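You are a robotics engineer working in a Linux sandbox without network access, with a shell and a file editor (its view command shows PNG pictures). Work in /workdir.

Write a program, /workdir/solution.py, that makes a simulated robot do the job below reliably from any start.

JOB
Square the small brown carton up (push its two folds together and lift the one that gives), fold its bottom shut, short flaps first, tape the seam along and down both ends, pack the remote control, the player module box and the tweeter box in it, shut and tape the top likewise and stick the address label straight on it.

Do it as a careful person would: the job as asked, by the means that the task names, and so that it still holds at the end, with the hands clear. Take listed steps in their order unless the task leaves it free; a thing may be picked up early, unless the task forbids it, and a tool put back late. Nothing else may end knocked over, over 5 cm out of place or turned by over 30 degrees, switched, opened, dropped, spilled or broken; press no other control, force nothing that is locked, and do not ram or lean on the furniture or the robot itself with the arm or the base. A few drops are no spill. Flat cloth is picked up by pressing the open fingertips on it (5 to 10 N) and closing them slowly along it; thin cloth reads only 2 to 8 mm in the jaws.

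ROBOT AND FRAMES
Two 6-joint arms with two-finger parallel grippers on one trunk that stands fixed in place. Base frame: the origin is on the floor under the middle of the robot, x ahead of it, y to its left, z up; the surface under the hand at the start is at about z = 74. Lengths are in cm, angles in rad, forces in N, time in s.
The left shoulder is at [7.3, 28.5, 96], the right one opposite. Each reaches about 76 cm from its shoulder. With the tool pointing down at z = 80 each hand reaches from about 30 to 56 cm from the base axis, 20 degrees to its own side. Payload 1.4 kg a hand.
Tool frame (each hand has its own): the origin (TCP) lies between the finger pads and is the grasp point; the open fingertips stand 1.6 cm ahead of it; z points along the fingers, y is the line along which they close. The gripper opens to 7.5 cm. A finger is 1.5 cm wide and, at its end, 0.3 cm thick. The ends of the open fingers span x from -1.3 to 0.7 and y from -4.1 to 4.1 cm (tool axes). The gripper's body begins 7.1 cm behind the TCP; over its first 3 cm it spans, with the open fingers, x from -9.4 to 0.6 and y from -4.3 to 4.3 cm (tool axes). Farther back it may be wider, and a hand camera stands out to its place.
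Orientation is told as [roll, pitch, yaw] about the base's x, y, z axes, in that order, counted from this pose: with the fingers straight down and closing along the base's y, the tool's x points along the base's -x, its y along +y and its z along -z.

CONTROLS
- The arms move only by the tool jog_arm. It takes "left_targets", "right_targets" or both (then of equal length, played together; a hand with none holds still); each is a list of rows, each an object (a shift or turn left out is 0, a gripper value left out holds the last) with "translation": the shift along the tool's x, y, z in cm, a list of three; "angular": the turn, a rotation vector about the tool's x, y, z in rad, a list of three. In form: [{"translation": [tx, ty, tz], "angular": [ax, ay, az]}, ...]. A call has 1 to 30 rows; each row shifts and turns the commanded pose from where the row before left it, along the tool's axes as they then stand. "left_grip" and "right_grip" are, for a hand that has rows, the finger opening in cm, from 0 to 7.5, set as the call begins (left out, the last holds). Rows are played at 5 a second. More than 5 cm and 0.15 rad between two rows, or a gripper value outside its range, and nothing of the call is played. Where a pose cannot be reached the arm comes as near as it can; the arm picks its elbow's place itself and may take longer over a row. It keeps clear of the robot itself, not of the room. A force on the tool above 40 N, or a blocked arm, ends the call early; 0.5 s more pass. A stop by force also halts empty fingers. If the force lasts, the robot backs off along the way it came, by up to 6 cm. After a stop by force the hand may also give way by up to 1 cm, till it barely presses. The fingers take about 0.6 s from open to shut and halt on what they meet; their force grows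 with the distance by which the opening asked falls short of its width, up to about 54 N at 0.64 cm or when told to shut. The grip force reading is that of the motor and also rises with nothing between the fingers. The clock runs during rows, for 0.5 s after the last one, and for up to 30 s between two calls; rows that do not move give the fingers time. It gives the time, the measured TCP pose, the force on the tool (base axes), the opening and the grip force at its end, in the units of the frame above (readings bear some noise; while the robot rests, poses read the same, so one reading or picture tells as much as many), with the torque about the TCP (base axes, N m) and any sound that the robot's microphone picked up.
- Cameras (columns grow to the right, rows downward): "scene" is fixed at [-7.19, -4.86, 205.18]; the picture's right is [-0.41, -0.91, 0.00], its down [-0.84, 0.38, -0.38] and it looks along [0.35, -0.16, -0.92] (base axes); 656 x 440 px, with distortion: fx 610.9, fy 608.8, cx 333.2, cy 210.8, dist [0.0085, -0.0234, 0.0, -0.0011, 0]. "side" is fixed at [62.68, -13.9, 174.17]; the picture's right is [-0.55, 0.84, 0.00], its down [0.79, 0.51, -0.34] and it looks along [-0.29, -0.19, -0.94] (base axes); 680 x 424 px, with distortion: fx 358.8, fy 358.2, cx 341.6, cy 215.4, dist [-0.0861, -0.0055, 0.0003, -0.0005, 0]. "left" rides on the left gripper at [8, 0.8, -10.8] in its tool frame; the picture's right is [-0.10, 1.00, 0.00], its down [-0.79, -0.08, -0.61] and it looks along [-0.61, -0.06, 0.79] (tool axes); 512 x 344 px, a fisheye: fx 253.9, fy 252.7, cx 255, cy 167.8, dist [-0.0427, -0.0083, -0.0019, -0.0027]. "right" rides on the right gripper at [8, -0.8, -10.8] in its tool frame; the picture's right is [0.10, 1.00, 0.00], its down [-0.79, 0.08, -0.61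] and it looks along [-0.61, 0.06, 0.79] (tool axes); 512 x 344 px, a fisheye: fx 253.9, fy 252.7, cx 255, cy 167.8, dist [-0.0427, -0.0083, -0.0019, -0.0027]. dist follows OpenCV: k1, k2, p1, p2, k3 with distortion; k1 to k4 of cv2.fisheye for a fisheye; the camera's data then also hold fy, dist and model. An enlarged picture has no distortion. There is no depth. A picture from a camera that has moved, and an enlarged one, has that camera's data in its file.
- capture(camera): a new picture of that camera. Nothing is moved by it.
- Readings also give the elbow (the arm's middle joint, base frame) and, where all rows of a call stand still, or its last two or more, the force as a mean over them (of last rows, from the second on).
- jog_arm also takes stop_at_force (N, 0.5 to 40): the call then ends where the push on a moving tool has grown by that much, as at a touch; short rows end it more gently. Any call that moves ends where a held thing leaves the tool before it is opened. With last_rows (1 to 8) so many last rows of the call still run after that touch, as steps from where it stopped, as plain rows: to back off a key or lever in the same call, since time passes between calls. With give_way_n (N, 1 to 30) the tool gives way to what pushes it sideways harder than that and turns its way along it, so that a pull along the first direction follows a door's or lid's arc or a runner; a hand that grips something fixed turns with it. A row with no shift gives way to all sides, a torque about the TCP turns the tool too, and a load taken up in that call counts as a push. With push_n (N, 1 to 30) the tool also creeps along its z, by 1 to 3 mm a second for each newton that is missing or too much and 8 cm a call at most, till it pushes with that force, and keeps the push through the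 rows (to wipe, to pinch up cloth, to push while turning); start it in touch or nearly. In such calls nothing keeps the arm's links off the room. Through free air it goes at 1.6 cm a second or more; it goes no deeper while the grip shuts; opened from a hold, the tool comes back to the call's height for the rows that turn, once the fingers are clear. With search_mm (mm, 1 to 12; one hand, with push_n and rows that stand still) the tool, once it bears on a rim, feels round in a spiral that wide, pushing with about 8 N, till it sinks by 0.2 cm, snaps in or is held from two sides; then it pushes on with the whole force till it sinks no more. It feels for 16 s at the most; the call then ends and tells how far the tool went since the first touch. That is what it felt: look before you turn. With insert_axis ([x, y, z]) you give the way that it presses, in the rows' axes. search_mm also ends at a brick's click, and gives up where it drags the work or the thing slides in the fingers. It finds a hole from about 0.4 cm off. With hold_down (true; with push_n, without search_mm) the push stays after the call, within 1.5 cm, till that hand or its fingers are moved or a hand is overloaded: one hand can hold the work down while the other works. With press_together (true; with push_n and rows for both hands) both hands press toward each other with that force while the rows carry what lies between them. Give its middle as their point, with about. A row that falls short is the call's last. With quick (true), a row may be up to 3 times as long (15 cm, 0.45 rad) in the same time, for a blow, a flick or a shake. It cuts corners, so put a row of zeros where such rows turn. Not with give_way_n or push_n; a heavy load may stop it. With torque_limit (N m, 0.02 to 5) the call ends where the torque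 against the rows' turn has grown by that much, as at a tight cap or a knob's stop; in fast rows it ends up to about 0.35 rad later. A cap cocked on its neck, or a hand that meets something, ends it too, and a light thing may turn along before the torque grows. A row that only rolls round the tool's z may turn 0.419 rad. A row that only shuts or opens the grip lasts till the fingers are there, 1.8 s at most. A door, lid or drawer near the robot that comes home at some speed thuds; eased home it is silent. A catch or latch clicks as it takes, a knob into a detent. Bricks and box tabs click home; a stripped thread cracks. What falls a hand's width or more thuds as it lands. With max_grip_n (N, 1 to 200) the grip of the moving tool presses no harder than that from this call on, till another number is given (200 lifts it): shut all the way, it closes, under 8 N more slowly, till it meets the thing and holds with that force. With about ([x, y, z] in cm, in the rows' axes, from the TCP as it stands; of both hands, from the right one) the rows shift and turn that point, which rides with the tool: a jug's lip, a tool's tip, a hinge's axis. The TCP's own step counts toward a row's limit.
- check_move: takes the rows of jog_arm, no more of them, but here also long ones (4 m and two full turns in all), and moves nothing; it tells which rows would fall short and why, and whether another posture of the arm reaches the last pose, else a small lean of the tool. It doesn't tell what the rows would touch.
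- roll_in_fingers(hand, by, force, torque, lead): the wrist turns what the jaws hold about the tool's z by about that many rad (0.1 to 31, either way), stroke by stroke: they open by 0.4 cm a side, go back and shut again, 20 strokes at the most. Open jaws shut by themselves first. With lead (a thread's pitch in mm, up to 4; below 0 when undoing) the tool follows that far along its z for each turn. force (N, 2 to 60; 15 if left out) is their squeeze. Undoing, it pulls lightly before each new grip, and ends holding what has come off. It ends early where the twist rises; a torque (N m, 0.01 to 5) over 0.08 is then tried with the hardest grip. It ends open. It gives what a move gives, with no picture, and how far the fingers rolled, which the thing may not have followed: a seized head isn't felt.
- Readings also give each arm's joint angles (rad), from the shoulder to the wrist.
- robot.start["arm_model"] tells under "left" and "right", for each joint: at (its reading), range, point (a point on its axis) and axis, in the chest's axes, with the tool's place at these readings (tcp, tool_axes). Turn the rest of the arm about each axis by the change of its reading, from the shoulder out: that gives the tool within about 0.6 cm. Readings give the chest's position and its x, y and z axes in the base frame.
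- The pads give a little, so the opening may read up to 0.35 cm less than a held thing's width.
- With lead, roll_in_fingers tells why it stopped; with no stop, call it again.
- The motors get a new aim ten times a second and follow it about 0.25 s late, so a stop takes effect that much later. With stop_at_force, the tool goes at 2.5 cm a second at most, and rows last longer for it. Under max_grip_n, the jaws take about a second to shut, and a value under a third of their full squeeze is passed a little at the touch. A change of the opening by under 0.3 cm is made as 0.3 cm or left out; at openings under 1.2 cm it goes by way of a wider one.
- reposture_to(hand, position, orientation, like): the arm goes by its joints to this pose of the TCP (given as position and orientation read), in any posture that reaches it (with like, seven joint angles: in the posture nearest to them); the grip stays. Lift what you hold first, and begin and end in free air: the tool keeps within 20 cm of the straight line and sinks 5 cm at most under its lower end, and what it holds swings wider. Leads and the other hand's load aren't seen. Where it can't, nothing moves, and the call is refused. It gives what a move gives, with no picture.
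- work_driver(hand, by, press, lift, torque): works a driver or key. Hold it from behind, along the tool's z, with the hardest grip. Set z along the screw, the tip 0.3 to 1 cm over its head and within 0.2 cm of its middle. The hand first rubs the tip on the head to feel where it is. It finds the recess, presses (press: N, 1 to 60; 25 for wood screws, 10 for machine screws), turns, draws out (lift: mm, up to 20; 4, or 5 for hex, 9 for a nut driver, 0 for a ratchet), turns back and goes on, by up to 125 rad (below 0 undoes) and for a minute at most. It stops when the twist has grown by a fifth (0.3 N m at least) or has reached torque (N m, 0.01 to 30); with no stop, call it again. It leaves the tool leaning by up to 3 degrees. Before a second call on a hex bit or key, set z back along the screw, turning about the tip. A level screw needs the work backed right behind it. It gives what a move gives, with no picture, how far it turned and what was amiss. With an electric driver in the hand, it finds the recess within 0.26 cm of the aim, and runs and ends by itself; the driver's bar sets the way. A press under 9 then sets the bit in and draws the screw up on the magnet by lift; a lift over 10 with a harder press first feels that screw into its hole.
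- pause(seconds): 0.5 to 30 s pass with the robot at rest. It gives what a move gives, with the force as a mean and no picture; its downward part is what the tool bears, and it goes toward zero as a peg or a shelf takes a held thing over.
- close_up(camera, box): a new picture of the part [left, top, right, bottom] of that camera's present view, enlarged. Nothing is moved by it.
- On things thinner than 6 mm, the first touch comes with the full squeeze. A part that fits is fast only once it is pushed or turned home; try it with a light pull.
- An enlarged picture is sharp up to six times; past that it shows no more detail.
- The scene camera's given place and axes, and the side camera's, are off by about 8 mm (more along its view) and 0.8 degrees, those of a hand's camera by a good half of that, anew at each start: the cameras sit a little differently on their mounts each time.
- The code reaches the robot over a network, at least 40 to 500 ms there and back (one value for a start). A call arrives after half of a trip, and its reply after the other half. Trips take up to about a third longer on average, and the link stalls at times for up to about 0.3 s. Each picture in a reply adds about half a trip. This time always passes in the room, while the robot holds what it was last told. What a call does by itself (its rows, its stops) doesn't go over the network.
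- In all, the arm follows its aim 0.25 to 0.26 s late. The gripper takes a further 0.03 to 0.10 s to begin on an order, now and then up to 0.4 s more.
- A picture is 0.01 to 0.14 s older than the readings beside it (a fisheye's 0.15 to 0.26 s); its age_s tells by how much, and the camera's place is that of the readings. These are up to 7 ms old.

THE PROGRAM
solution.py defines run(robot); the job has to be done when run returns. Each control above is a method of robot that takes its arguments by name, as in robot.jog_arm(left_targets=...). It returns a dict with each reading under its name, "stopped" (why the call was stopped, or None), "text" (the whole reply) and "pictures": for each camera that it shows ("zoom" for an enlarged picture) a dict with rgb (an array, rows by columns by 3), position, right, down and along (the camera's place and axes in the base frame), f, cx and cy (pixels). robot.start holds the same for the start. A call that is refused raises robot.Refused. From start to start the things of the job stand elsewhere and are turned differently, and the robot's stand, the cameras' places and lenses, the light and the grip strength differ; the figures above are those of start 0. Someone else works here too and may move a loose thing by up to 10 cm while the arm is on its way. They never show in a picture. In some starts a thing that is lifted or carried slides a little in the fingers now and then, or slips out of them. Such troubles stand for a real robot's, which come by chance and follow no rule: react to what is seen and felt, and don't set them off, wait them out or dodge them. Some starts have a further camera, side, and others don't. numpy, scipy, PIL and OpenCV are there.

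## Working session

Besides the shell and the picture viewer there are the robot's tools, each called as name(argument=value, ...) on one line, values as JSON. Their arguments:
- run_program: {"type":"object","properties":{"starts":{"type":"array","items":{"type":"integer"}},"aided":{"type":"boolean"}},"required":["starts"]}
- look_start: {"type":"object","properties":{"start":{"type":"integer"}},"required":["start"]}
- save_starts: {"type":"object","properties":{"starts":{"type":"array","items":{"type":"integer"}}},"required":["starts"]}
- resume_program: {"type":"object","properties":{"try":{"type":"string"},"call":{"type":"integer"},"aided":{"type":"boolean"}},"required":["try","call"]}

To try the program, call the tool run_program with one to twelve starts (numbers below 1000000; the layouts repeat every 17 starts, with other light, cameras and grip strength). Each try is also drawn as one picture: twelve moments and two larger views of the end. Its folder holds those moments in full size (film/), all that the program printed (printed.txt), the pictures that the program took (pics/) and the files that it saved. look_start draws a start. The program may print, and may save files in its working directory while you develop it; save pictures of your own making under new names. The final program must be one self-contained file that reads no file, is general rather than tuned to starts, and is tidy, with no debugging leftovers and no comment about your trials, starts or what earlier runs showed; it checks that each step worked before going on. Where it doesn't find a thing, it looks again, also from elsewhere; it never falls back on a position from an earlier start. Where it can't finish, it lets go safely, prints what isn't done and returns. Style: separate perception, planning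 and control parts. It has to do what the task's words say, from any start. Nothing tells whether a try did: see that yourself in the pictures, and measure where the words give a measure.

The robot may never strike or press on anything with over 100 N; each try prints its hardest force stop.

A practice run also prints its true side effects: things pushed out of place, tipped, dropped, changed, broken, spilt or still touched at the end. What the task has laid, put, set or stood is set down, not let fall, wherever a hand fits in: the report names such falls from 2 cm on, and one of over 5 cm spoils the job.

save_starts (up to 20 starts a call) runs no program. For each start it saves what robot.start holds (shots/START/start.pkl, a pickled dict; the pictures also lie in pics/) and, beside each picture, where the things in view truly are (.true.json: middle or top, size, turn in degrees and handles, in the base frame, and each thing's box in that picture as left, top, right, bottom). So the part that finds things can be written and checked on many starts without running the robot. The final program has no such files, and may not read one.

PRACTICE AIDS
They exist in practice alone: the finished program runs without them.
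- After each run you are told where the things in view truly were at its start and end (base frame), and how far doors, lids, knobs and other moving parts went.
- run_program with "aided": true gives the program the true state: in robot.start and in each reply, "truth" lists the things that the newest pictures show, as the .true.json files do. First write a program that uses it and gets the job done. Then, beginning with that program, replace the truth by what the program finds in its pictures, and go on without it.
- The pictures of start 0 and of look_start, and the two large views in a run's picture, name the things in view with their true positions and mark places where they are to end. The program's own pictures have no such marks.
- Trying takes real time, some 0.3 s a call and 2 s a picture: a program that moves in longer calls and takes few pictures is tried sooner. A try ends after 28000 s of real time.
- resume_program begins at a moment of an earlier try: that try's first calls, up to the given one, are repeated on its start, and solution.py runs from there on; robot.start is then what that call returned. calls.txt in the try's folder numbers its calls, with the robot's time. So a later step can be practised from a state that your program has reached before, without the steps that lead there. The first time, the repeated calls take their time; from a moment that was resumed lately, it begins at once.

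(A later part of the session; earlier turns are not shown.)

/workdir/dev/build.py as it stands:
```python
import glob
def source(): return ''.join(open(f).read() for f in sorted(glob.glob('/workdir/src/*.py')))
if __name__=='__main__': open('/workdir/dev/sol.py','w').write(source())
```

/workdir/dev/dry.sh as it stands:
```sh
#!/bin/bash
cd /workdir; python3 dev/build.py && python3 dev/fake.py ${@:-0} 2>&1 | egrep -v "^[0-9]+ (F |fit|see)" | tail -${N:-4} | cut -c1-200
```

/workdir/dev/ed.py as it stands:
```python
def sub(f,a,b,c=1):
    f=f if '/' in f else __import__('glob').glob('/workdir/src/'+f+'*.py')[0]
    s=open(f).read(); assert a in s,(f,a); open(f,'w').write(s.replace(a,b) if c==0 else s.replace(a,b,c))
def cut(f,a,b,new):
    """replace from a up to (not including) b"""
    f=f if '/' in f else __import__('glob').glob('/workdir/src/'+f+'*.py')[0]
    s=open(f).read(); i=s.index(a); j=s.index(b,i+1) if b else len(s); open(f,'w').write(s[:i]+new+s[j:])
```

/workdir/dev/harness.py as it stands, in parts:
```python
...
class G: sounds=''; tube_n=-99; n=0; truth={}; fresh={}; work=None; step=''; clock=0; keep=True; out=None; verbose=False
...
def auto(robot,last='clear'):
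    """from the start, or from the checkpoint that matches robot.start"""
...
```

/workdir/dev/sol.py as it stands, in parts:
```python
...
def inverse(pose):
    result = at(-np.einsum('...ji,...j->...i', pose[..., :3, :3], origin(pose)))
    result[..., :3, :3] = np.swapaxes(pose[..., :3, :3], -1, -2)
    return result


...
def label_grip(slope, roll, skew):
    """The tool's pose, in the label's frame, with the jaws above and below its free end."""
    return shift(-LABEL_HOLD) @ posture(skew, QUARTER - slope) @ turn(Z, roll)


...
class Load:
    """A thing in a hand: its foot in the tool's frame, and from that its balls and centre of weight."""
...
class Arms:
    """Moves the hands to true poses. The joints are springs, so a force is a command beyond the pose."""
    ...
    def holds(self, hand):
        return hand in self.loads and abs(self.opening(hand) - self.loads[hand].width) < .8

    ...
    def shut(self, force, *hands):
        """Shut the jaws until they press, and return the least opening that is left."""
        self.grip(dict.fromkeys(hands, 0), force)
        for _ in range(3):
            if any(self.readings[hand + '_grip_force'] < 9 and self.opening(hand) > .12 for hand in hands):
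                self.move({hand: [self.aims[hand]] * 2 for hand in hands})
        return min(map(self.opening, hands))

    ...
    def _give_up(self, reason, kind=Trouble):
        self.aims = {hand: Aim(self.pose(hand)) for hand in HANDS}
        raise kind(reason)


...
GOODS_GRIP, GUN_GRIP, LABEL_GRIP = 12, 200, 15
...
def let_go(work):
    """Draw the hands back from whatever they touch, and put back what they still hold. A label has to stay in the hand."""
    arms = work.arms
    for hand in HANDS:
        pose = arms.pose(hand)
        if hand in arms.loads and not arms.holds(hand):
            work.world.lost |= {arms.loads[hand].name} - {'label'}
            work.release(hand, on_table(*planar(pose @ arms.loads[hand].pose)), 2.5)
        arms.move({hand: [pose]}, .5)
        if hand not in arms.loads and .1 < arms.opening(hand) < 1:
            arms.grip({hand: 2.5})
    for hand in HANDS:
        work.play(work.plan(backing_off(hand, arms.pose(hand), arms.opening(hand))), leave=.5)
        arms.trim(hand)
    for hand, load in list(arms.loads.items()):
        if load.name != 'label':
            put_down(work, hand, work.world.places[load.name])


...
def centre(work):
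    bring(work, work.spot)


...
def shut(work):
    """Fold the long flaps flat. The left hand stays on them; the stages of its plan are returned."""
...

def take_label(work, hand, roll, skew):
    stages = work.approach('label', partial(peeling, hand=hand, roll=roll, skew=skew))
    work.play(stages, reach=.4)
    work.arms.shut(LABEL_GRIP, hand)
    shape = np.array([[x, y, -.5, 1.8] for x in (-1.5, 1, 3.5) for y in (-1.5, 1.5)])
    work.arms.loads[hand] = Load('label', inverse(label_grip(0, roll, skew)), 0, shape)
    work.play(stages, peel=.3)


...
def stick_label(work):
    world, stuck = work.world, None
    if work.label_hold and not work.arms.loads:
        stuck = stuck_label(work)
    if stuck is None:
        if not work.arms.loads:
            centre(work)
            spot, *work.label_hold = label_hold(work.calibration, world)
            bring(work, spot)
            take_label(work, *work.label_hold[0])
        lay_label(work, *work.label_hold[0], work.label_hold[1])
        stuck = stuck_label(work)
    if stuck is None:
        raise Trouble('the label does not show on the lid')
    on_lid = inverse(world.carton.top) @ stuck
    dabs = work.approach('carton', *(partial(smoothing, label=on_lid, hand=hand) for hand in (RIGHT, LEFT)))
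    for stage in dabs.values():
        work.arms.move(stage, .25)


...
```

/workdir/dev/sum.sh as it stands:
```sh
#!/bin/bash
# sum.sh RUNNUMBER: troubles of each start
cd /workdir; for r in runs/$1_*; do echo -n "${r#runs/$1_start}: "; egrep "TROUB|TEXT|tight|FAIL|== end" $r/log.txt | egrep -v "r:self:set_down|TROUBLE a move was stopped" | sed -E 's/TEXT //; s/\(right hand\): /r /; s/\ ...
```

View /workdir/tmp/a.png

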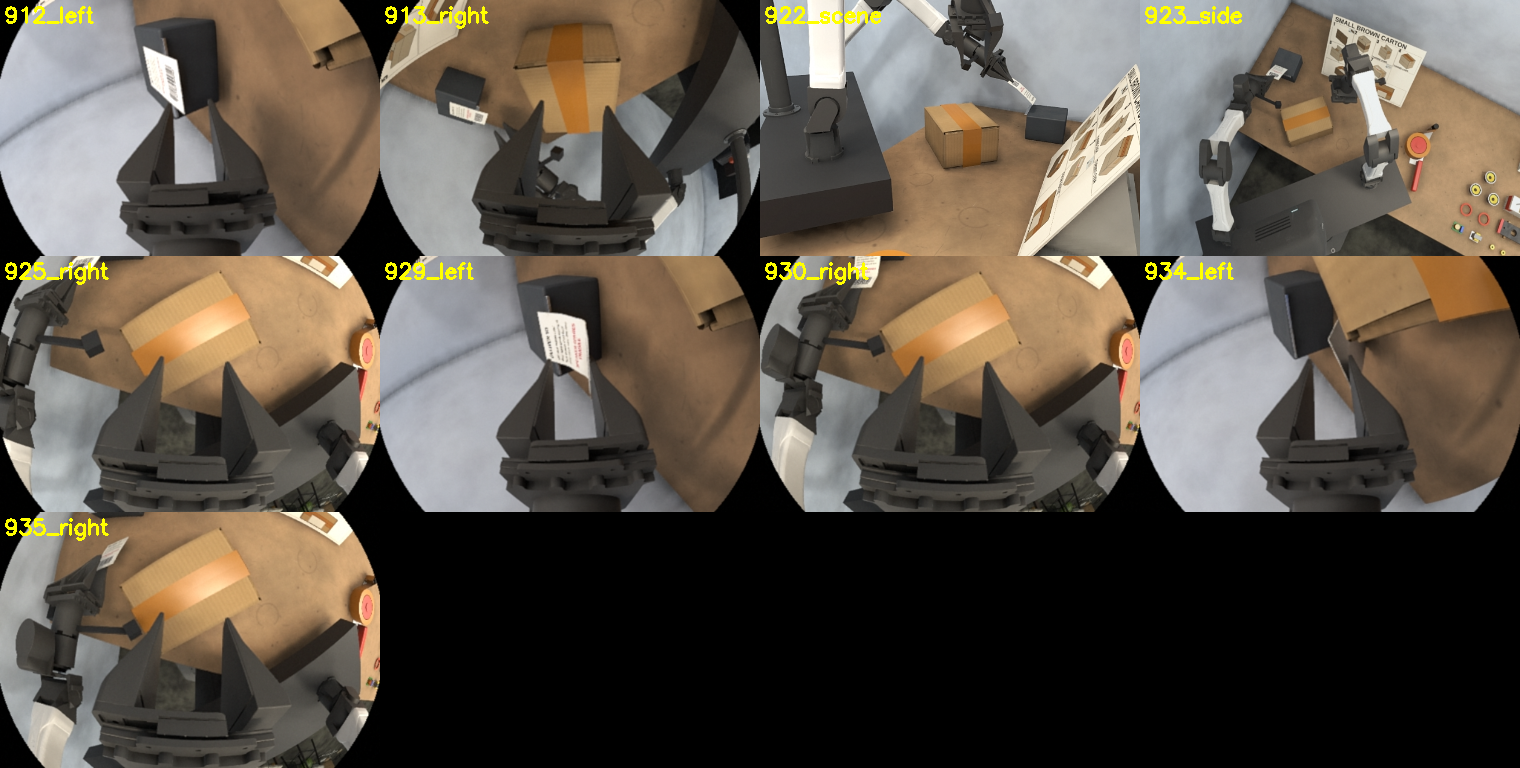

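```bash
cd /workdir && cat > tmp/e1.py <<'E'
import sys; sys.path.insert(0,'/workdir/dev')
from ed import *
sub('g5_pack','''    work.arms.shut(LABEL_GRIP, hand)
    shape = np.array([[x, y, -.5, 1.8] for x in (-1.5, 1, 3.5) for y in (-1.5, 1.5)])
    work.arms.loads[hand] = Load('label', inverse(label_grip(0, roll, skew)), 0, shape)
''','''    shape = np.array([[x, y, -.5, 1.8] for x in (-1.5, 1, 3.5) for y in (-1.5, 1.5)])
    work.arms.loads[hand] = Load('label', inverse(label_grip(0, roll, skew)), 0, shape)
    work.arms.shut(LABEL_GRIP, hand)
''')
sub('g5_pack','''def take_label(work, hand, roll, skew):
''','''def take_label(work, hand, roll, skew):
    """Its glue holds the label to a finger, so it counts as held as soon as the jaws begin to shut."""
''')
sub('g5_pack','''        if not work.arms.loads:
            centre(work)
''','''        if work.arms.loads:
            work.arms.shut(LABEL_GRIP, *work.arms.loads)
        else:
            centre(work)
''')
sub('g2_things','''        if hand in arms.loads and not arms.holds(hand):
            work.world.lost |= {arms.loads[hand].name} - {'label'}
''','''        if hand in arms.loads and arms.loads[hand].name != 'label' and not arms.holds(hand):
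            work.world.lost.add(arms.loads[hand].name)
''')
E
python3 tmp/e1.py && python3 dev/build.py && python3 tmp/unused.py | head -5; diff tmp/sol_v3.py dev/sol.py; cat > solution.py <<'E'
import sys; sys.path.insert(0,'/workdir/dev')
from harness import *
G.abort=False; G.patience=6; G.tight=.3
_s=Arms.shut; G.faked=False
def s_(self,force,*hands):
    r=_s(self,force,*hands)
    if G.step=='label' and not G.faked:
        G.faked=True; self._give_up('test of the recovery')
    return r
Arms.shut=s_
def run(robot): auto(robot)
E
timeout 500 dev/dry.sh 0
```

```text
unused ['_', 'run']
dups []
attrs []
match ['score']
undefined set()
2843,2844c2843,2844
<         if hand in arms.loads and not arms.holds(hand):
<             work.world.lost |= {arms.loads[hand].name} - {'label'}
---
>         if hand in arms.loads and arms.loads[hand].name != 'label' and not arms.holds(hand):
>             work.world.lost.add(arms.loads[hand].name)
3281a3282
>     """Its glue holds the label to a finger, so it counts as held as soon as the jaws begin to shut."""
3284d3284
<     work.arms.shut(LABEL_GRIP, hand)
3286a3287
>     work.arms.shut(LABEL_GRIP, hand)
3319c3320,3322
<         if not work.arms.loads:
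---
>         if work.arms.loads:
>             work.arms.shut(LABEL_GRIP, *work.arms.loads)
>         else:
351 == label t=909 cpu=73
354 TROUBLE test of the recovery stick_label:3326 take_label:3287 s_:8 _give_up:2477
374 == clear t=963 cpu=74
375 == end t=965 cpu=74
```

run_program(starts=[409,405], aided=true)

```text
start 409: the program ran to its end; ended at 1238 s after 922 calls; force stops 0; side effects: none; picture: runs/087_start409/film.png
truly, at the start (base frame, cm): remote control middle [50.0, -16.0, 74.9], turned -176.0 degrees; small brown carton inside top [29.7, -10.9, 81.3], turned -137.0 degrees; player module box middle [51.9, 10.0, 75.4], turned -178.0 degrees; tweeter box middle [55.0, -4.6, 75.8], turned 89.0 degrees; address label middle [65.9, -10.6, 81.5], turned -131.0 degrees; small brown carton back top flap middle [28.1, -29.6, 75.1], turned to 0.0 degrees (shut 90.0, open 0.0); small brown carton front top flap middle [38.3, -20.1, 74.2], turned to 0.0 degrees (shut 90.0, open 0.0); small brown carton back wall middle [22.4, -23.5, 75.1], turned to 178.0 degrees (shut 90.0, open 0.0); small brown carton left top flap middle [40.3, -17.7, 74.8], turned to 0.0 degrees (shut 90.0, open 0.0); small brown carton left bottom flap middle [29.4, -6.0, 74.8], turned to 0.0 degrees (shut 90.0, open 0.0); small brown carton right top flap middle [25.6, -31.4, 74.4], turned to -0.0 degrees (shut 90.0, open 0.0); small brown carton left wall middle [34.8, -11.9, 74.8], turned to 2.0 degrees (shut 90.0, open 0.0); small brown carton front bottom flap middle [26.9, -7.8, 74.2], turned to 0.0 degrees (shut 90.0, open 0.0); small brown carton back bottom flap middle [16.7, -17.4, 75.1], turned to 0.0 degrees (shut 90.0, open 0.0); carton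 leaflet middle [52.9, -49.6, 87.3], turned -133.0 degrees; label feeder middle [68.4, -12.8, 77.7], turned -131.0 degrees
truly, at the end (base frame, cm): small brown carton middle [47.1, -13.8, 79.0], turned -92.0 degrees; address label middle [36.8, -13.4, 84.0], turned 180.0 degrees; small brown carton back top flap middle [36.3, -13.5, 83.8], turned to 90.3 degrees (shut 90.0, open 0.0); small brown carton right top flap middle [39.7, -20.2, 83.4], turned to 90.0 degrees (shut 90.0, open 0.0); small brown carton front top flap middle [43.5, -13.7, 83.8], turned to 90.3 degrees (shut 90.0, open 0.0); small brown carton back wall middle [32.7, -13.4, 79.0], turned to 90.2 degrees (shut 90.0, open 0.0); small brown carton left top flap middle [40.1, -7.0, 83.4], turned to 90.0 degrees (shut 90.0, open 0.0); small brown carton right wall middle [39.5, -23.8, 79.0], turned to 89.8 degrees (shut 90.0, open 0.0); small brown carton back bottom flap middle [36.3, -13.5, 74.2], turned to 90.0 degrees (shut 90.0, open 0.0); small brown carton left wall middle [40.2, -3.4, 79.0], turned to 89.8 degrees (shut 90.0, open 0.0); carton leaflet middle [52.9, -49.6, 87.3], turned -133.0 degrees
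truly, parts that move: small brown carton back top flap turns from 90 (shut) to 0 (open) degrees: 0 at the start, -11.8 to 90.3 on the way, 90.3 at the end; small brown carton front top flap turns from 90 (shut) to 0 (open) degrees: 0 at the start, -0.9 to 90.3 on the way, 90.3 at the end; small brown carton back wall turns from 90 (shut) to 0 (open) degrees: 178 at the start, 45 to 178 on the way, 90.2 at the end; small brown carton left top flap turns from 90 (shut) to 0 (open) degrees: 0 at the start, 0 to 114.3 on the way, 90 at the end; small brown carton left bottom flap turns from 90 (shut) to 0 (open) degrees: 0 at the start, 0 to 130.3 on the way, 89.7 at the end; small brown carton right top flap turns from 90 (shut) to 0 (open) degrees: -0 at the start, -0.1 to 107.4 on the way, 90 at the end; small brown carton left wall turns from 90 (shut) to 0 (open) degrees: 2 at the start, 2 to 135 on the way, 89.8 at the end; small brown carton front bottom flap turns from 90 (shut) to 0 (open) degrees: 0 at the start, -0.8 to 90.3 on the way, 90 at the end

start 405: the program ran to its end; ended at 1619 s after 1147 calls; force stops 0; side effects: none; picture: runs/087_start405/film.png
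truly, at the start (base frame, cm): remote control middle [44.6, -6.1, 74.9], turned 78.0 degrees; small brown carton inside top [34.0, -22.9, 81.3], turned -165.0 degrees; player module box middle [53.2, 7.0, 75.4], turned 43.0 degrees; tweeter box middle [56.1, -20.3, 75.8], turned 43.0 degrees; address label middle [67.5, -22.4, 81.5], turned -108.0 degrees; small brown carton back wall middle [21.6, -30.6, 75.1], turned to 178.0 degrees (shut 90.0, open 0.0); small brown carton back bottom flap middle [19.4, -22.5, 75.1], turned to 0.0 degrees (shut 90.0, open 0.0); small brown carton back top flap middle [23.8, -38.7, 75.1], turned to 0.0 degrees (shut 90.0, open 0.0); small brown carton right bottom flap middle [16.6, -23.7, 74.4], turned to -0.0 degrees (shut 90.0, open 0.0); small brown carton left wall middle [38.0, -26.1, 74.8], turned to 2.0 degrees (shut 90.0, open 0.0); small brown carton right top flap middle [20.8, -39.1, 74.4], turned to -0.0 degrees (shut 90.0, open 0.0); small brown carton front bottom flap middle [32.9, -18.8, 74.2], turned to 0.0 degrees (shut 90.0, open 0.0); small brown carton front top flap middle [37.3, -35.0, 74.2], turned to 0.0 degrees (shut 90.0, open 0.0); small brown carton left bottom flap middle [35.9, -18.4, 74.8], turned to 0.0 degrees (shut 90.0, open 0.0); small brown carton left top flap middle [40.1, -33.8, 74.8], turned to 0.0 degrees (shut 90.0, open 0.0); carton leaflet middle [52.1, -55.7, 87.3], turned -130.0 degrees
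truly, at the end (base frame, cm): small brown carton middle [41.0, -17.9, 79.0], turned -94.0 degrees; address label middle [37.2, -17.8, 84.0], turned -6.0 degrees; small brown carton back top flap middle [30.2, -17.2, 83.8], turned to 90.3 degrees (shut 90.0, open 0.0); small brown carton right top flap middle [33.4, -24.0, 83.4], turned to 90.0 degrees (shut 90.0, open 0.0); small brown carton back wall middle [26.7, -16.9, 79.0], turned to 90.4 degrees (shut 90.0, open 0.0); small brown carton front top flap middle [37.5, -17.6, 83.8], turned to 90.3 degrees (shut 90.0, open 0.0); small brown carton left top flap middle [34.3, -10.8, 83.4], turned to 90.0 degrees (shut 90.0, open 0.0); small brown carton right wall middle [33.1, -27.6, 79.0], turned to 89.6 degrees (shut 90.0, open 0.0); small brown carton left wall middle [34.6, -7.2, 79.0], turned to 89.6 degrees (shut 90.0, open 0.0)
truly, parts that move: small brown carton back wall turns from 90 (shut) to 0 (open) degrees: 178 at the start, 45 to 178 on the way, 90.4 at the end; small brown carton back bottom flap turns from 90 (shut) to 0 (open) degrees: 0 at the start, -10 to 90.4 on the way, 90 at the end; small brown carton back top flap turns from 90 (shut) to 0 (open) degrees: 0 at the start, -11.8 to 90.3 on the way, 90.3 at the end; small brown carton right bottom flap turns from 90 (shut) to 0 (open) degrees: -0 at the start, -0.6 to 114.3 on the way, 89.7 at the end; small brown carton left wall turns from 90 (shut) to 0 (open) degrees: 2 at the start, 2 to 135 on the way, 89.6 at the end; small brown carton right top flap turns from 90 (shut) to 0 (open) degrees: -0 at the start, -0.1 to 115.3 on the way, 90 at the end; small brown carton front bottom flap turns from 90 (shut) to 0 (open) degrees: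 0 at the start, -1.4 to 90.4 on the way, 90 at the end; small brown carton front top flap turns from 90 (shut) to 0 (open) degrees: 0 at the start, -0.6 to 90.3 on the way, 90.3 at the end
```

```bash
cd /workdir; dev/sum.sh 087; for s in 409 405; do sed -n '/== label/,$p' runs/087_start$s/log.txt | cut -c1-130; done; python3 dev/build.py; cp dev/sol.py solution.py; cp dev/sol.py tmp/sol_v4.py; wc -l solution.py
```

```text
405: 88 stop 5 r SLIP;874 stop 7 r SLIP;1100 TROUBLE test of the recovery stick_label:3326 take_label:3287 s_:8 _give_up:2477;1147 == end t=1618 cpu=282;
409: 877 TROUBLE test of the recovery stick_label:3326 take_label:3287 s_:8 _give_up:2477;922 == end t=1237 cpu=189;
868 == label t=1171 cpu=184
877 TROUBLE test of the recovery stick_label:3326 take_label:3287 s_:8 _give_up:2477
915 == clear t=1235 cpu=189
922 == end t=1237 cpu=189
1079 == label t=1519 cpu=266
1100 TROUBLE test of the recovery stick_label:3326 take_label:3287 s_:8 _give_up:2477
1140 == clear t=1615 cpu=282
1147 == end t=1618 cpu=282
3386 solution.py
```

run_program(starts=[412,413,414,415,416,417,418,419,420,421,422,423])

```text
start 412: the program ran to its end; ended at 1310 s after 967 calls; force stops 0; side effects: none; picture: runs/088_start412/film.png
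truly, at the start (base frame, cm): small brown carton middle [39.6, -22.9, 74.2], turned -128.0 degrees; remote control middle [50.0, 3.1, 74.9], turned -156.0 degrees; small brown carton inside top [36.3, -20.4, 81.3], turned -128.0 degrees; player module box middle [59.2, 7.9, 75.4], turned -39.0 degrees; tweeter box middle [36.0, -0.9, 75.8], turned -93.0 degrees; address label middle [64.8, -4.7, 81.5], turned -103.0 degrees; small brown carton back bottom flap middle [24.5, -28.9, 75.1], turned to 0.0 degrees (shut 90.0, open 0.0); small brown carton back wall middle [31.1, -34.0, 75.1], turned to 178.0 degrees (shut 90.0, open 0.0); small brown carton front bottom flap middle [33.0, -17.8, 74.2], turned to 0.0 degrees (shut 90.0, open 0.0); small brown carton left bottom flap middle [35.2, -15.7, 74.8], turned to 0.0 degrees (shut 90.0, open 0.0); small brown carton left wall middle [41.5, -20.6, 74.8], turned to 2.0 degrees (shut 90.0, open 0.0); small brown carton back top flap middle [37.8, -39.1, 75.1], turned to 0.0 degrees (shut 90.0, open 0.0); small brown carton front top flap middle [46.3, -28.1, 74.2], turned to 0.0 degrees (shut 90.0, open 0.0); small brown carton left top flap middle [47.8, -25.4, 74.8], turned to 0.0 degrees (shut 90.0, open 0.0); carton leaflet middle [58.2, -46.1, 87.3], turned -136.0 degrees; red tape gun middle [9.5, -55.9, 76.9], turned -15.0 degrees
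truly, at the end (base frame, cm): small brown carton middle [44.8, -22.5, 79.0], turned -99.0 degrees; address label middle [34.6, -20.8, 84.0], turned 173.0 degrees; small brown carton back top flap middle [34.1, -21.1, 83.8], turned to 90.3 degrees (shut 90.0, open 0.0); small brown carton right top flap middle [36.7, -28.1, 83.4], turned to 90.0 degrees (shut 90.0, open 0.0); small brown carton front top flap middle [41.3, -22.0, 83.8], turned to 90.3 degrees (shut 90.0, open 0.0); small brown carton back wall middle [30.6, -20.5, 79.0], turned to 90.6 degrees (shut 90.0, open 0.0); small brown carton left top flap middle [38.7, -15.0, 83.4], turned to 90.0 degrees (shut 90.0, open 0.0); small brown carton right wall middle [36.2, -31.6, 79.0], turned to 89.4 degrees (shut 90.0, open 0.0); small brown carton left wall middle [39.2, -11.5, 79.0], turned to 89.4 degrees (shut 90.0, open 0.0); red tape gun middle [12.1, -55.5, 76.9], turned -3.0 degrees; carton leaflet middle [58.2, -46.1, 87.3], turned -136.0 degrees
truly, parts that move: small brown carton back bottom flap turns from 90 (shut) to 0 (open) degrees: 0 at the start, -9.7 to 90.4 on the way, 90 at the end; small brown carton back wall turns from 90 (shut) to 0 (open) degrees: 178 at the start, 45 to 178 on the way, 90.6 at the end; small brown carton front bottom flap turns from 90 (shut) to 0 (open) degrees: 0 at the start, -0.7 to 90.4 on the way, 90 at the end; small brown carton left bottom flap turns from 90 (shut) to 0 (open) degrees: 0 at the start, 0 to 129.8 on the way, 89.7 at the end; small brown carton left wall turns from 90 (shut) to 0 (open) degrees: 2 at the start, 2 to 135 on the way, 89.4 at the end; small brown carton back top flap turns from 90 (shut) to 0 (open) degrees: 0 at the start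, -11.7 to 90.4 on the way, 90.3 at the end; small brown carton front top flap turns from 90 (shut) to 0 (open) degrees: 0 at the start, -0.8 to 90.4 on the way, 90.3 at the end; small brown carton left top flap turns from 90 (shut) to 0 (open) degrees: 0 at the start, 0 to 119.9 on the way, 90 at the end

start 413: the program ran to its end; ended at 1772 s after 1052 calls; force stops 0; side effects: none; picture: runs/088_start413/film.png
truly, at the start (base frame, cm): remote control middle [47.7, -1.6, 74.9], turned 30.0 degrees; small brown carton inside top [29.1, -7.1, 81.3], turned -149.0 degrees; player module box middle [47.4, 18.5, 75.4], turned -122.0 degrees; tweeter box middle [51.8, 6.7, 75.8], turned -21.0 degrees; address label middle [66.7, 1.8, 81.5], turned -153.0 degrees; small brown carton left top flap middle [38.0, -16.0, 74.8], turned to 0.0 degrees (shut 90.0, open 0.0); small brown carton front top flap middle [35.6, -17.8, 74.2], turned to 0.0 degrees (shut 90.0, open 0.0); small brown carton left wall middle [33.9, -9.1, 74.8], turned to 2.0 degrees (shut 90.0, open 0.0); small brown carton back top flap middle [23.7, -25.1, 75.1], turned to 0.0 degrees (shut 90.0, open 0.0); small brown carton left bottom flap middle [29.7, -2.3, 74.8], turned to 0.0 degrees (shut 90.0, open 0.0); small brown carton back wall middle [19.3, -17.9, 75.1], turned to 178.0 degrees (shut 90.0, open 0.0); small brown carton front bottom flap middle [27.0, -3.5, 74.2], turned to 0.0 degrees (shut 90.0, open 0.0); carton leaflet middle [50.0, -35.8, 87.3], turned -128.0 degrees; small brown carton back bottom flap middle [15.0, -10.7, 75.1], turned to 0.0 degrees (shut 90.0, open 0.0); label feeder middle [68.2, -1.1, 77.7], turned -153.0 degrees
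truly, at the end (base frame, cm): small brown carton middle [45.1, -9.3, 79.0], turned -86.0 degrees; remote control middle [-2.5, -78.1, 78.6], turned -114.0 degrees; address label middle [40.8, -9.9, 84.0], turned -180.0 degrees; small brown carton back top flap middle [34.3, -10.1, 83.8], turned to 90.3 degrees (shut 90.0, open 0.0); small brown carton right top flap middle [38.3, -16.5, 83.4], turned to 90.0 degrees (shut 90.0, open 0.0); small brown carton front top flap middle [41.5, -9.6, 83.8], turned to 90.3 degrees (shut 90.0, open 0.0); small brown carton back wall middle [30.8, -10.4, 79.0], turned to 90.5 degrees (shut 90.0, open 0.0); small brown carton left top flap middle [37.5, -3.2, 83.4], turned to 90.0 degrees (shut 90.0, open 0.0); small brown carton right wall middle [38.6, -20.0, 79.0], turned to 89.5 degrees (shut 90.0, open 0.0); small brown carton left wall middle [37.3, 0.3, 79.0], turned to 89.5 degrees (shut 90.0, open 0.0); carton leaflet middle [50.0, -35.8, 87.3], turned -128.0 degrees
truly, parts that move: small brown carton left top flap turns from 90 (shut) to 0 (open) degrees: 0 at the start, 0 to 111.2 on the way, 90 at the end; small brown carton front top flap turns from 90 (shut) to 0 (open) degrees: 0 at the start, -0.1 to 90.3 on the way, 90.3 at the end; small brown carton left wall turns from 90 (shut) to 0 (open) degrees: 2 at the start, 2 to 135 on the way, 89.5 at the end; small brown carton back top flap turns from 90 (shut) to 0 (open) degrees: 0 at the start, -11.8 to 90.4 on the way, 90.3 at the end; small brown carton left bottom flap turns from 90 (shut) to 0 (open) degrees: 0 at the start, 0 to 121.2 on the way, 89.7 at the end; small brown carton back wall turns from 90 (shut) to 0 (open) degrees: 178 at the start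, 45 to 178 on the way, 90.5 at the end; small brown carton front bottom flap turns from 90 (shut) to 0 (open) degrees: 0 at the start, -1 to 90.3 on the way, 90 at the end; small brown carton back bottom flap turns from 90 (shut) to 0 (open) degrees: 0 at the start, -13.5 to 90.4 on the way, 90 at the end

start 414: the program ran to its end; ended at 1288 s after 955 calls; force stops 0; side effects: none; picture: runs/088_start414/film.png
truly, at the start (base frame, cm): small brown carton middle [45.6, -33.5, 74.2], turned -144.0 degrees; remote control middle [55.9, -9.7, 74.9], turned -47.0 degrees; small brown carton inside top [43.1, -30.1, 81.3], turned -144.0 degrees; player module box middle [51.8, -1.0, 75.4], turned 76.0 degrees; tweeter box middle [69.8, -5.8, 75.8], turned -41.0 degrees; address label middle [60.3, -17.1, 81.5], turned -156.0 degrees; small brown carton back bottom flap middle [29.3, -34.8, 75.1], turned to 0.0 degrees (shut 90.0, open 0.0); small brown carton right bottom flap middle [27.1, -36.9, 74.4], turned to -0.0 degrees (shut 90.0, open 0.0); small brown carton back wall middle [34.2, -41.6, 75.1], turned to 178.0 degrees (shut 90.0, open 0.0); small brown carton front bottom flap middle [40.7, -26.7, 74.2], turned to 0.0 degrees (shut 90.0, open 0.0); small brown carton left bottom flap middle [43.4, -25.3, 74.8], turned to 0.0 degrees (shut 90.0, open 0.0); small brown carton left wall middle [48.0, -31.8, 74.8], turned to 2.0 degrees (shut 90.0, open 0.0); small brown carton back top flap middle [39.0, -48.5, 75.1], turned to 0.0 degrees (shut 90.0, open 0.0); small brown carton front top flap middle [50.4, -40.3, 74.2], turned to 0.0 degrees (shut 90.0, open 0.0); small brown carton left top flap middle [52.7, -38.3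, 74.8], turned to 0.0 degrees (shut 90.0, open 0.0); red tape gun middle [9.7, -53.8, 76.9], turned -66.0 degrees
truly, at the end (base frame, cm): small brown carton middle [45.4, -23.0, 79.0], turned -98.0 degrees; address label middle [35.3, -21.3, 84.0], turned 173.0 degrees; small brown carton back top flap middle [34.7, -21.7, 83.8], turned to 90.3 degrees (shut 90.0, open 0.0); small brown carton right top flap middle [37.4, -28.7, 83.4], turned to 90.0 degrees (shut 90.0, open 0.0); small brown carton front top flap middle [41.9, -22.6, 83.8], turned to 90.3 degrees (shut 90.0, open 0.0); small brown carton back wall middle [31.2, -21.2, 79.0], turned to 90.3 degrees (shut 90.0, open 0.0); small brown carton left top flap middle [39.2, -15.5, 83.4], turned to 90.0 degrees (shut 90.0, open 0.0); small brown carton right wall middle [36.9, -32.2, 79.0], turned to 89.7 degrees (shut 90.0, open 0.0); small brown carton left wall middle [39.6, -12.0, 79.0], turned to 89.7 degrees (shut 90.0, open 0.0); label feeder middle [61.6, -20.1, 77.7], turned -156.0 degrees; red tape gun middle [9.9, -54.7, 76.9], turned -16.0 degrees
truly, parts that move: small brown carton back bottom flap turns from 90 (shut) to 0 (open) degrees: 0 at the start, -10.4 to 90.4 on the way, 90 at the end; small brown carton right bottom flap turns from 90 (shut) to 0 (open) degrees: -0 at the start, -1 to 121 on the way, 89.7 at the end; small brown carton back wall turns from 90 (shut) to 0 (open) degrees: 178 at the start, 45 to 178 on the way, 90.3 at the end; small brown carton front bottom flap turns from 90 (shut) to 0 (open) degrees: 0 at the start, -0.8 to 90.3 on the way, 90 at the end; small brown carton left bottom flap turns from 90 (shut) to 0 (open) degrees: 0 at the start, 0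 to 129.8 on the way, 89.7 at the end; small brown carton left wall turns from 90 (shut) to 0 (open) degrees: 2 at the start, 2 to 135 on the way, 89.7 at the end; small brown carton back top flap turns from 90 (shut) to 0 (open) degrees: 0 at the start, -11.2 to 90.4 on the way, 90.3 at the end; small brown carton front top flap turns from 90 (shut) to 0 (open) degrees: 0 at the start, -0.9 to 90.4 on the way, 90.3 at the end

start 415: the program ran to its end; ended at 1961 s after 1169 calls; force stops 0; side effects: none; picture: runs/088_start415/film.png
truly, at the start (base frame, cm): small brown carton middle [23.8, -21.7, 74.2], turned -123.0 degrees; remote control middle [48.5, -17.2, 74.9], turned -143.0 degrees; small brown carton inside top [20.3, -19.4, 81.3], turned -123.0 degrees; player module box middle [49.4, 7.7, 75.4], turned -43.0 degrees; tweeter box middle [33.3, -6.3, 75.8], turned 35.0 degrees; address label middle [52.7, -6.1, 81.5], turned -136.0 degrees; small brown carton front top flap middle [30.9, -26.3, 74.2], turned to 0.0 degrees (shut 90.0, open 0.0); small brown carton left top flap middle [32.2, -23.6, 74.8], turned to 0.0 degrees (shut 90.0, open 0.0); small brown carton back top flap middle [23.2, -38.0, 75.1], turned to 0.0 degrees (shut 90.0, open 0.0); small brown carton left wall middle [25.5, -19.2, 74.8], turned to 2.0 degrees (shut 90.0, open 0.0); small brown carton back wall middle [16.2, -33.5, 75.1], turned to 178.0 degrees (shut 90.0, open 0.0); carton leaflet middle [50.6, -45.7, 87.3], turned -127.0 degrees; small brown carton left bottom flap middle [18.8, -14.9, 74.8], turned to 0.0 degrees (shut 90.0, open 0.0); small brown carton front bottom flap middle [16.8, -17.2, 74.2], turned to 0.0 degrees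 (shut 90.0, open 0.0); small brown carton back bottom flap middle [9.2, -28.9, 75.1], turned to 0.0 degrees (shut 90.0, open 0.0); label feeder middle [55.0, -8.5, 77.7], turned -136.0 degrees
truly, at the end (base frame, cm): small brown carton middle [42.7, -21.8, 79.0], turned -90.0 degrees; address label middle [32.5, -22.0, 84.0], turned -179.0 degrees; small brown carton back top flap middle [31.9, -22.2, 83.8], turned to 90.3 degrees (shut 90.0, open 0.0); small brown carton right top flap middle [35.4, -28.6, 83.4], turned to 90.0 degrees (shut 90.0, open 0.0); small brown carton front top flap middle [39.1, -21.8, 83.8], turned to 90.3 degrees (shut 90.0, open 0.0); small brown carton left top flap middle [35.6, -15.4, 83.4], turned to 90.0 degrees (shut 90.0, open 0.0); small brown carton back wall middle [28.3, -22.1, 79.0], turned to 91.7 degrees (shut 90.0, open 0.0); small brown carton right wall middle [35.4, -32.2, 79.0], turned to 88.3 degrees (shut 90.0, open 0.0); small brown carton left wall middle [35.6, -11.8, 79.0], turned to 88.3 degrees (shut 90.0, open 0.0); carton leaflet middle [50.6, -45.7, 87.3], turned -127.0 degrees; label feeder middle [55.0, -8.5, 77.7], turned -137.0 degrees; red tape gun middle [-0.3, -51.0, 76.9], turned -21.0 degrees
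truly, parts that move: small brown carton front top flap turns from 90 (shut) to 0 (open) degrees: 0 at the start, -0.5 to 90.4 on the way, 90.3 at the end; small brown carton left top flap turns from 90 (shut) to 0 (open) degrees: 0 at the start, -0.3 to 117.2 on the way, 90 at the end; small brown carton back top flap turns from 90 (shut) to 0 (open) degrees: 0 at the start, -11.4 to 90.3 on the way, 90.3 at the end; small brown carton left wall turns from 90 (shut) to 0 (open) degrees: 2 at the start, 2 to 135 on the way, 88.3 at the end; small brown carton back wall turns from 90 (shut) to 0 (open) degrees: 178 at the start, 45 to 178 on the way, 91.7 at the end; small brown carton left bottom flap turns from 90 (shut) to 0 (open) degrees: 0 at the start, -12.2 to 130.9 on the way, 89.7 at the end; small brown carton front bottom flap turns from 90 (shut) to 0 (open) degrees: 0 at the start, -0.7 to 90.4 on the way, 90 at the end; small brown carton back bottom flap turns from 90 (shut) to 0 (open) degrees: 0 at the start, -11.4 to 90.3 on the way, 90 at the end

start 416: the program ran to its end; ended at 1382 s after 979 calls; force stops 0; side effects: none; picture: runs/088_start416/film.png
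truly, at the start (base frame, cm): remote control middle [42.3, 6.7, 74.9], turned 12.0 degrees; small brown carton inside top [33.4, -24.7, 81.3], turned -150.0 degrees; player module box middle [31.7, -5.5, 75.4], turned -50.0 degrees; tweeter box middle [48.3, -6.5, 75.8], turned -124.0 degrees; address label middle [56.2, -11.2, 81.5], turned -117.0 degrees; small brown carton back wall middle [23.3, -35.3, 75.1], turned to 178.0 degrees (shut 90.0, open 0.0); small brown carton back bottom flap middle [19.2, -28.0, 75.1], turned to 0.0 degrees (shut 90.0, open 0.0); small brown carton right wall middle [20.7, -36.8, 74.4], turned to 2.0 degrees (shut 90.0, open 0.0); small brown carton back top flap middle [27.5, -42.6, 75.1], turned to 0.0 degrees (shut 90.0, open 0.0); small brown carton right bottom flap middle [16.7, -29.9, 74.4], turned to -0.0 degrees (shut 90.0, open 0.0); small brown carton left wall middle [38.1, -26.9, 74.8], turned to 2.0 degrees (shut 90.0, open 0.0); small brown carton front bottom flap middle [31.3, -21.1, 74.2], turned to 0.0 degrees (shut 90.0, open 0.0); small brown carton right top flap middle [24.7, -43.7, 74.4], turned to -0.0 degrees (shut 90.0, open 0.0); small brown carton left bottom flap middle [34.1, -19.9, 74.8], turned to 0.0 degrees (shut 90.0, open 0.0); small brown carton front top flap middle [39.6, -35.7, 74.2], turned to 0.0 degrees (shut 90.0, open 0.0); small brown carton left top flap middle [42.0, -33.8, 74.8], turned to 0.0 degrees (shut 90.0, open 0.0)
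truly, at the end (base frame, cm): small brown carton middle [45.3, -22.8, 79.0], turned -99.0 degrees; address label middle [34.8, -20.9, 84.0], turned 173.0 degrees; small brown carton back top flap middle [34.6, -21.3, 83.8], turned to 90.3 degrees (shut 90.0, open 0.0); small brown carton right top flap middle [37.1, -28.3, 83.4], turned to 90.0 degrees (shut 90.0, open 0.0); small brown carton front top flap middle [41.8, -22.3, 83.8], turned to 90.3 degrees (shut 90.0, open 0.0); small brown carton back wall middle [31.1, -20.8, 79.0], turned to 90.8 degrees (shut 90.0, open 0.0); small brown carton left top flap middle [39.2, -15.3, 83.4], turned to 90.0 degrees (shut 90.0, open 0.0); small brown carton right wall middle [36.6, -31.9, 79.0], turned to 89.2 degrees (shut 90.0, open 0.0); small brown carton back bottom flap middle [34.6, -21.3, 74.2], turned to 90.0 degrees (shut 90.0, open 0.0); small brown carton left wall middle [39.7, -11.7, 79.0], turned to 89.2 degrees (shut 90.0, open 0.0); small brown carton front bottom flap middle [41.8, -22.3, 74.2], turned to 90.0 degrees (shut 90.0, open 0.0); label feeder middle [59.1, -12.7, 77.7], turned -117.0 degrees; carton leaflet middle [43.5, -59.0, 87.3], turned -128.0 degrees; red tape gun middle [5.8, -54.7, 76.9], turned -14.0 degrees
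truly, parts that move: small brown carton back wall turns from 90 (shut) to 0 (open) degrees: 178 at the start, 45 to 178 on the way, 90.8 at the end; small brown carton back bottom flap turns from 90 (shut) to 0 (open) degrees: 0 at the start, -9.6 to 90.4 on the way, 90 at the end; small brown carton right wall turns from 90 (shut) to 0 (open) degrees: 2 at the start, 2 to 135 on the way, 89.2 at the end; small brown carton back top flap turns from 90 (shut) to 0 (open) degrees: 0 at the start, -11.8 to 90.4 on the way, 90.3 at the end; small brown carton right bottom flap turns from 90 (shut) to 0 (open) degrees: -0 at the start, -1.1 to 120 on the way, 89.7 at the end; small brown carton left wall turns from 90 (shut) to 0 (open) degrees: 2 at the start, 2 to 135 on the way, 89.2 at the end; small brown carton front bottom flap turns from 90 (shut) to 0 (open) degrees: 0 at the start, -1.3 to 90.4 on the way, 90 at the end; small brown carton right top flap turns from 90 (shut) to 0 (open) degrees: -0 at the start, -0.1 to 107 on the way, 90 at the end

start 417: the program ran to its end; ended at 1453 s after 936 calls; force stops 0; side effects: none; picture: runs/088_start417/film.png
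truly, at the start (base frame, cm): small brown carton middle [28.5, 2.3, 74.2], turned -72.0 degrees; remote control middle [39.7, 21.6, 74.9], turned -40.0 degrees; small brown carton inside top [24.5, 1.0, 81.3], turned -72.0 degrees; player module box middle [23.8, 25.6, 75.4], turned 112.0 degrees; tweeter box middle [32.1, 33.9, 75.8], turned -91.0 degrees; address label middle [44.6, 37.2, 81.5], turned -62.0 degrees; small brown carton left wall middle [27.6, 5.2, 74.8], turned to 2.0 degrees (shut 90.0, open 0.0); small brown carton left bottom flap middle [20.0, 2.7, 74.8], turned to 0.0 degrees (shut 90.0, open 0.0); small brown carton front bottom flap middle [20.5, -0.3, 74.2], turned to 0.0 degrees (shut 90.0, open 0.0); small brown carton left top flap middle [35.2, 7.7, 74.8], turned to 0.0 degrees (shut 90.0, open 0.0); small brown carton front top flap middle [36.5, 4.9, 74.2], turned to 0.0 degrees (shut 90.0, open 0.0); small brown carton back wall middle [32.9, -11.0, 75.1], turned to 178.0 degrees (shut 90.0, open 0.0); small brown carton back bottom flap middle [24.9, -13.6, 75.1], turned to 0.0 degrees (shut 90.0, open 0.0); small brown carton back top flap middle [40.9, -8.3, 75.1], turned to 0.0 degrees (shut 90.0, open 0.0); label feeder middle [47.5, 38.8, 77.7], turned -62.0 degrees; carton leaflet middle [66.4, -3.6, 87.3], turned -80.0 degrees
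truly, at the end (base frame, cm): small brown carton middle [47.3, -15.4, 79.0], turned -93.0 degrees; address label middle [36.5, -15.0, 84.0], turned 178.0 degrees; small brown carton back top flap middle [36.5, -15.0, 83.8], turned to 90.3 degrees (shut 90.0, open 0.0); small brown carton right top flap middle [39.7, -21.7, 83.4], turned to 90.0 degrees (shut 90.0, open 0.0); small brown carton front top flap middle [43.7, -15.2, 83.8], turned to 90.3 degrees (shut 90.0, open 0.0); small brown carton back wall middle [32.9, -14.8, 79.0], turned to 90.6 degrees (shut 90.0, open 0.0); small brown carton left top flap middle [40.4, -8.5, 83.4], turned to 90.0 degrees (shut 90.0, open 0.0); small brown carton right wall middle [39.6, -25.3, 79.0], turned to 89.4 degrees (shut 90.0, open 0.0); small brown carton left wall middle [40.6, -4.9, 79.0], turned to 89.4 degrees (shut 90.0, open 0.0); red tape gun middle [39.0, -47.8, 76.9], turned 32.0 degrees; carton leaflet middle [66.4, -3.6, 87.3], turned -80.0 degrees; label feeder middle [47.5, 38.8, 77.7], turned -62.0 degrees
truly, parts that move: small brown carton left wall turns from 90 (shut) to 0 (open) degrees: 2 at the start, 2 to 135 on the way, 89.4 at the end; small brown carton left bottom flap turns from 90 (shut) to 0 (open) degrees: 0 at the start, 0 to 131 on the way, 89.7 at the end; small brown carton front bottom flap turns from 90 (shut) to 0 (open) degrees: 0 at the start, -1.1 to 90.4 on the way, 90 at the end; small brown carton left top flap turns from 90 (shut) to 0 (open) degrees: 0 at the start, 0 to 115.6 on the way, 90 at the end; small brown carton front top flap turns from 90 (shut) to 0 (open) degrees: 0 at the start, -0.6 to 90.4 on the way, 90.3 at the end; small brown carton back wall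 turns from 90 (shut) to 0 (open) degrees: 178 at the start, 45 to 178 on the way, 90.6 at the end; small brown carton back bottom flap turns from 90 (shut) to 0 (open) degrees: 0 at the start, -12.2 to 90.4 on the way, 90 at the end; small brown carton back top flap turns from 90 (shut) to 0 (open) degrees: 0 at the start, -12.3 to 90.4 on the way, 90.3 at the end

start 418: the program ran to its end; ended at 1535 s after 1048 calls; force stops 1, the hardest at 40 N; side effects: none; picture: runs/088_start418/film.png
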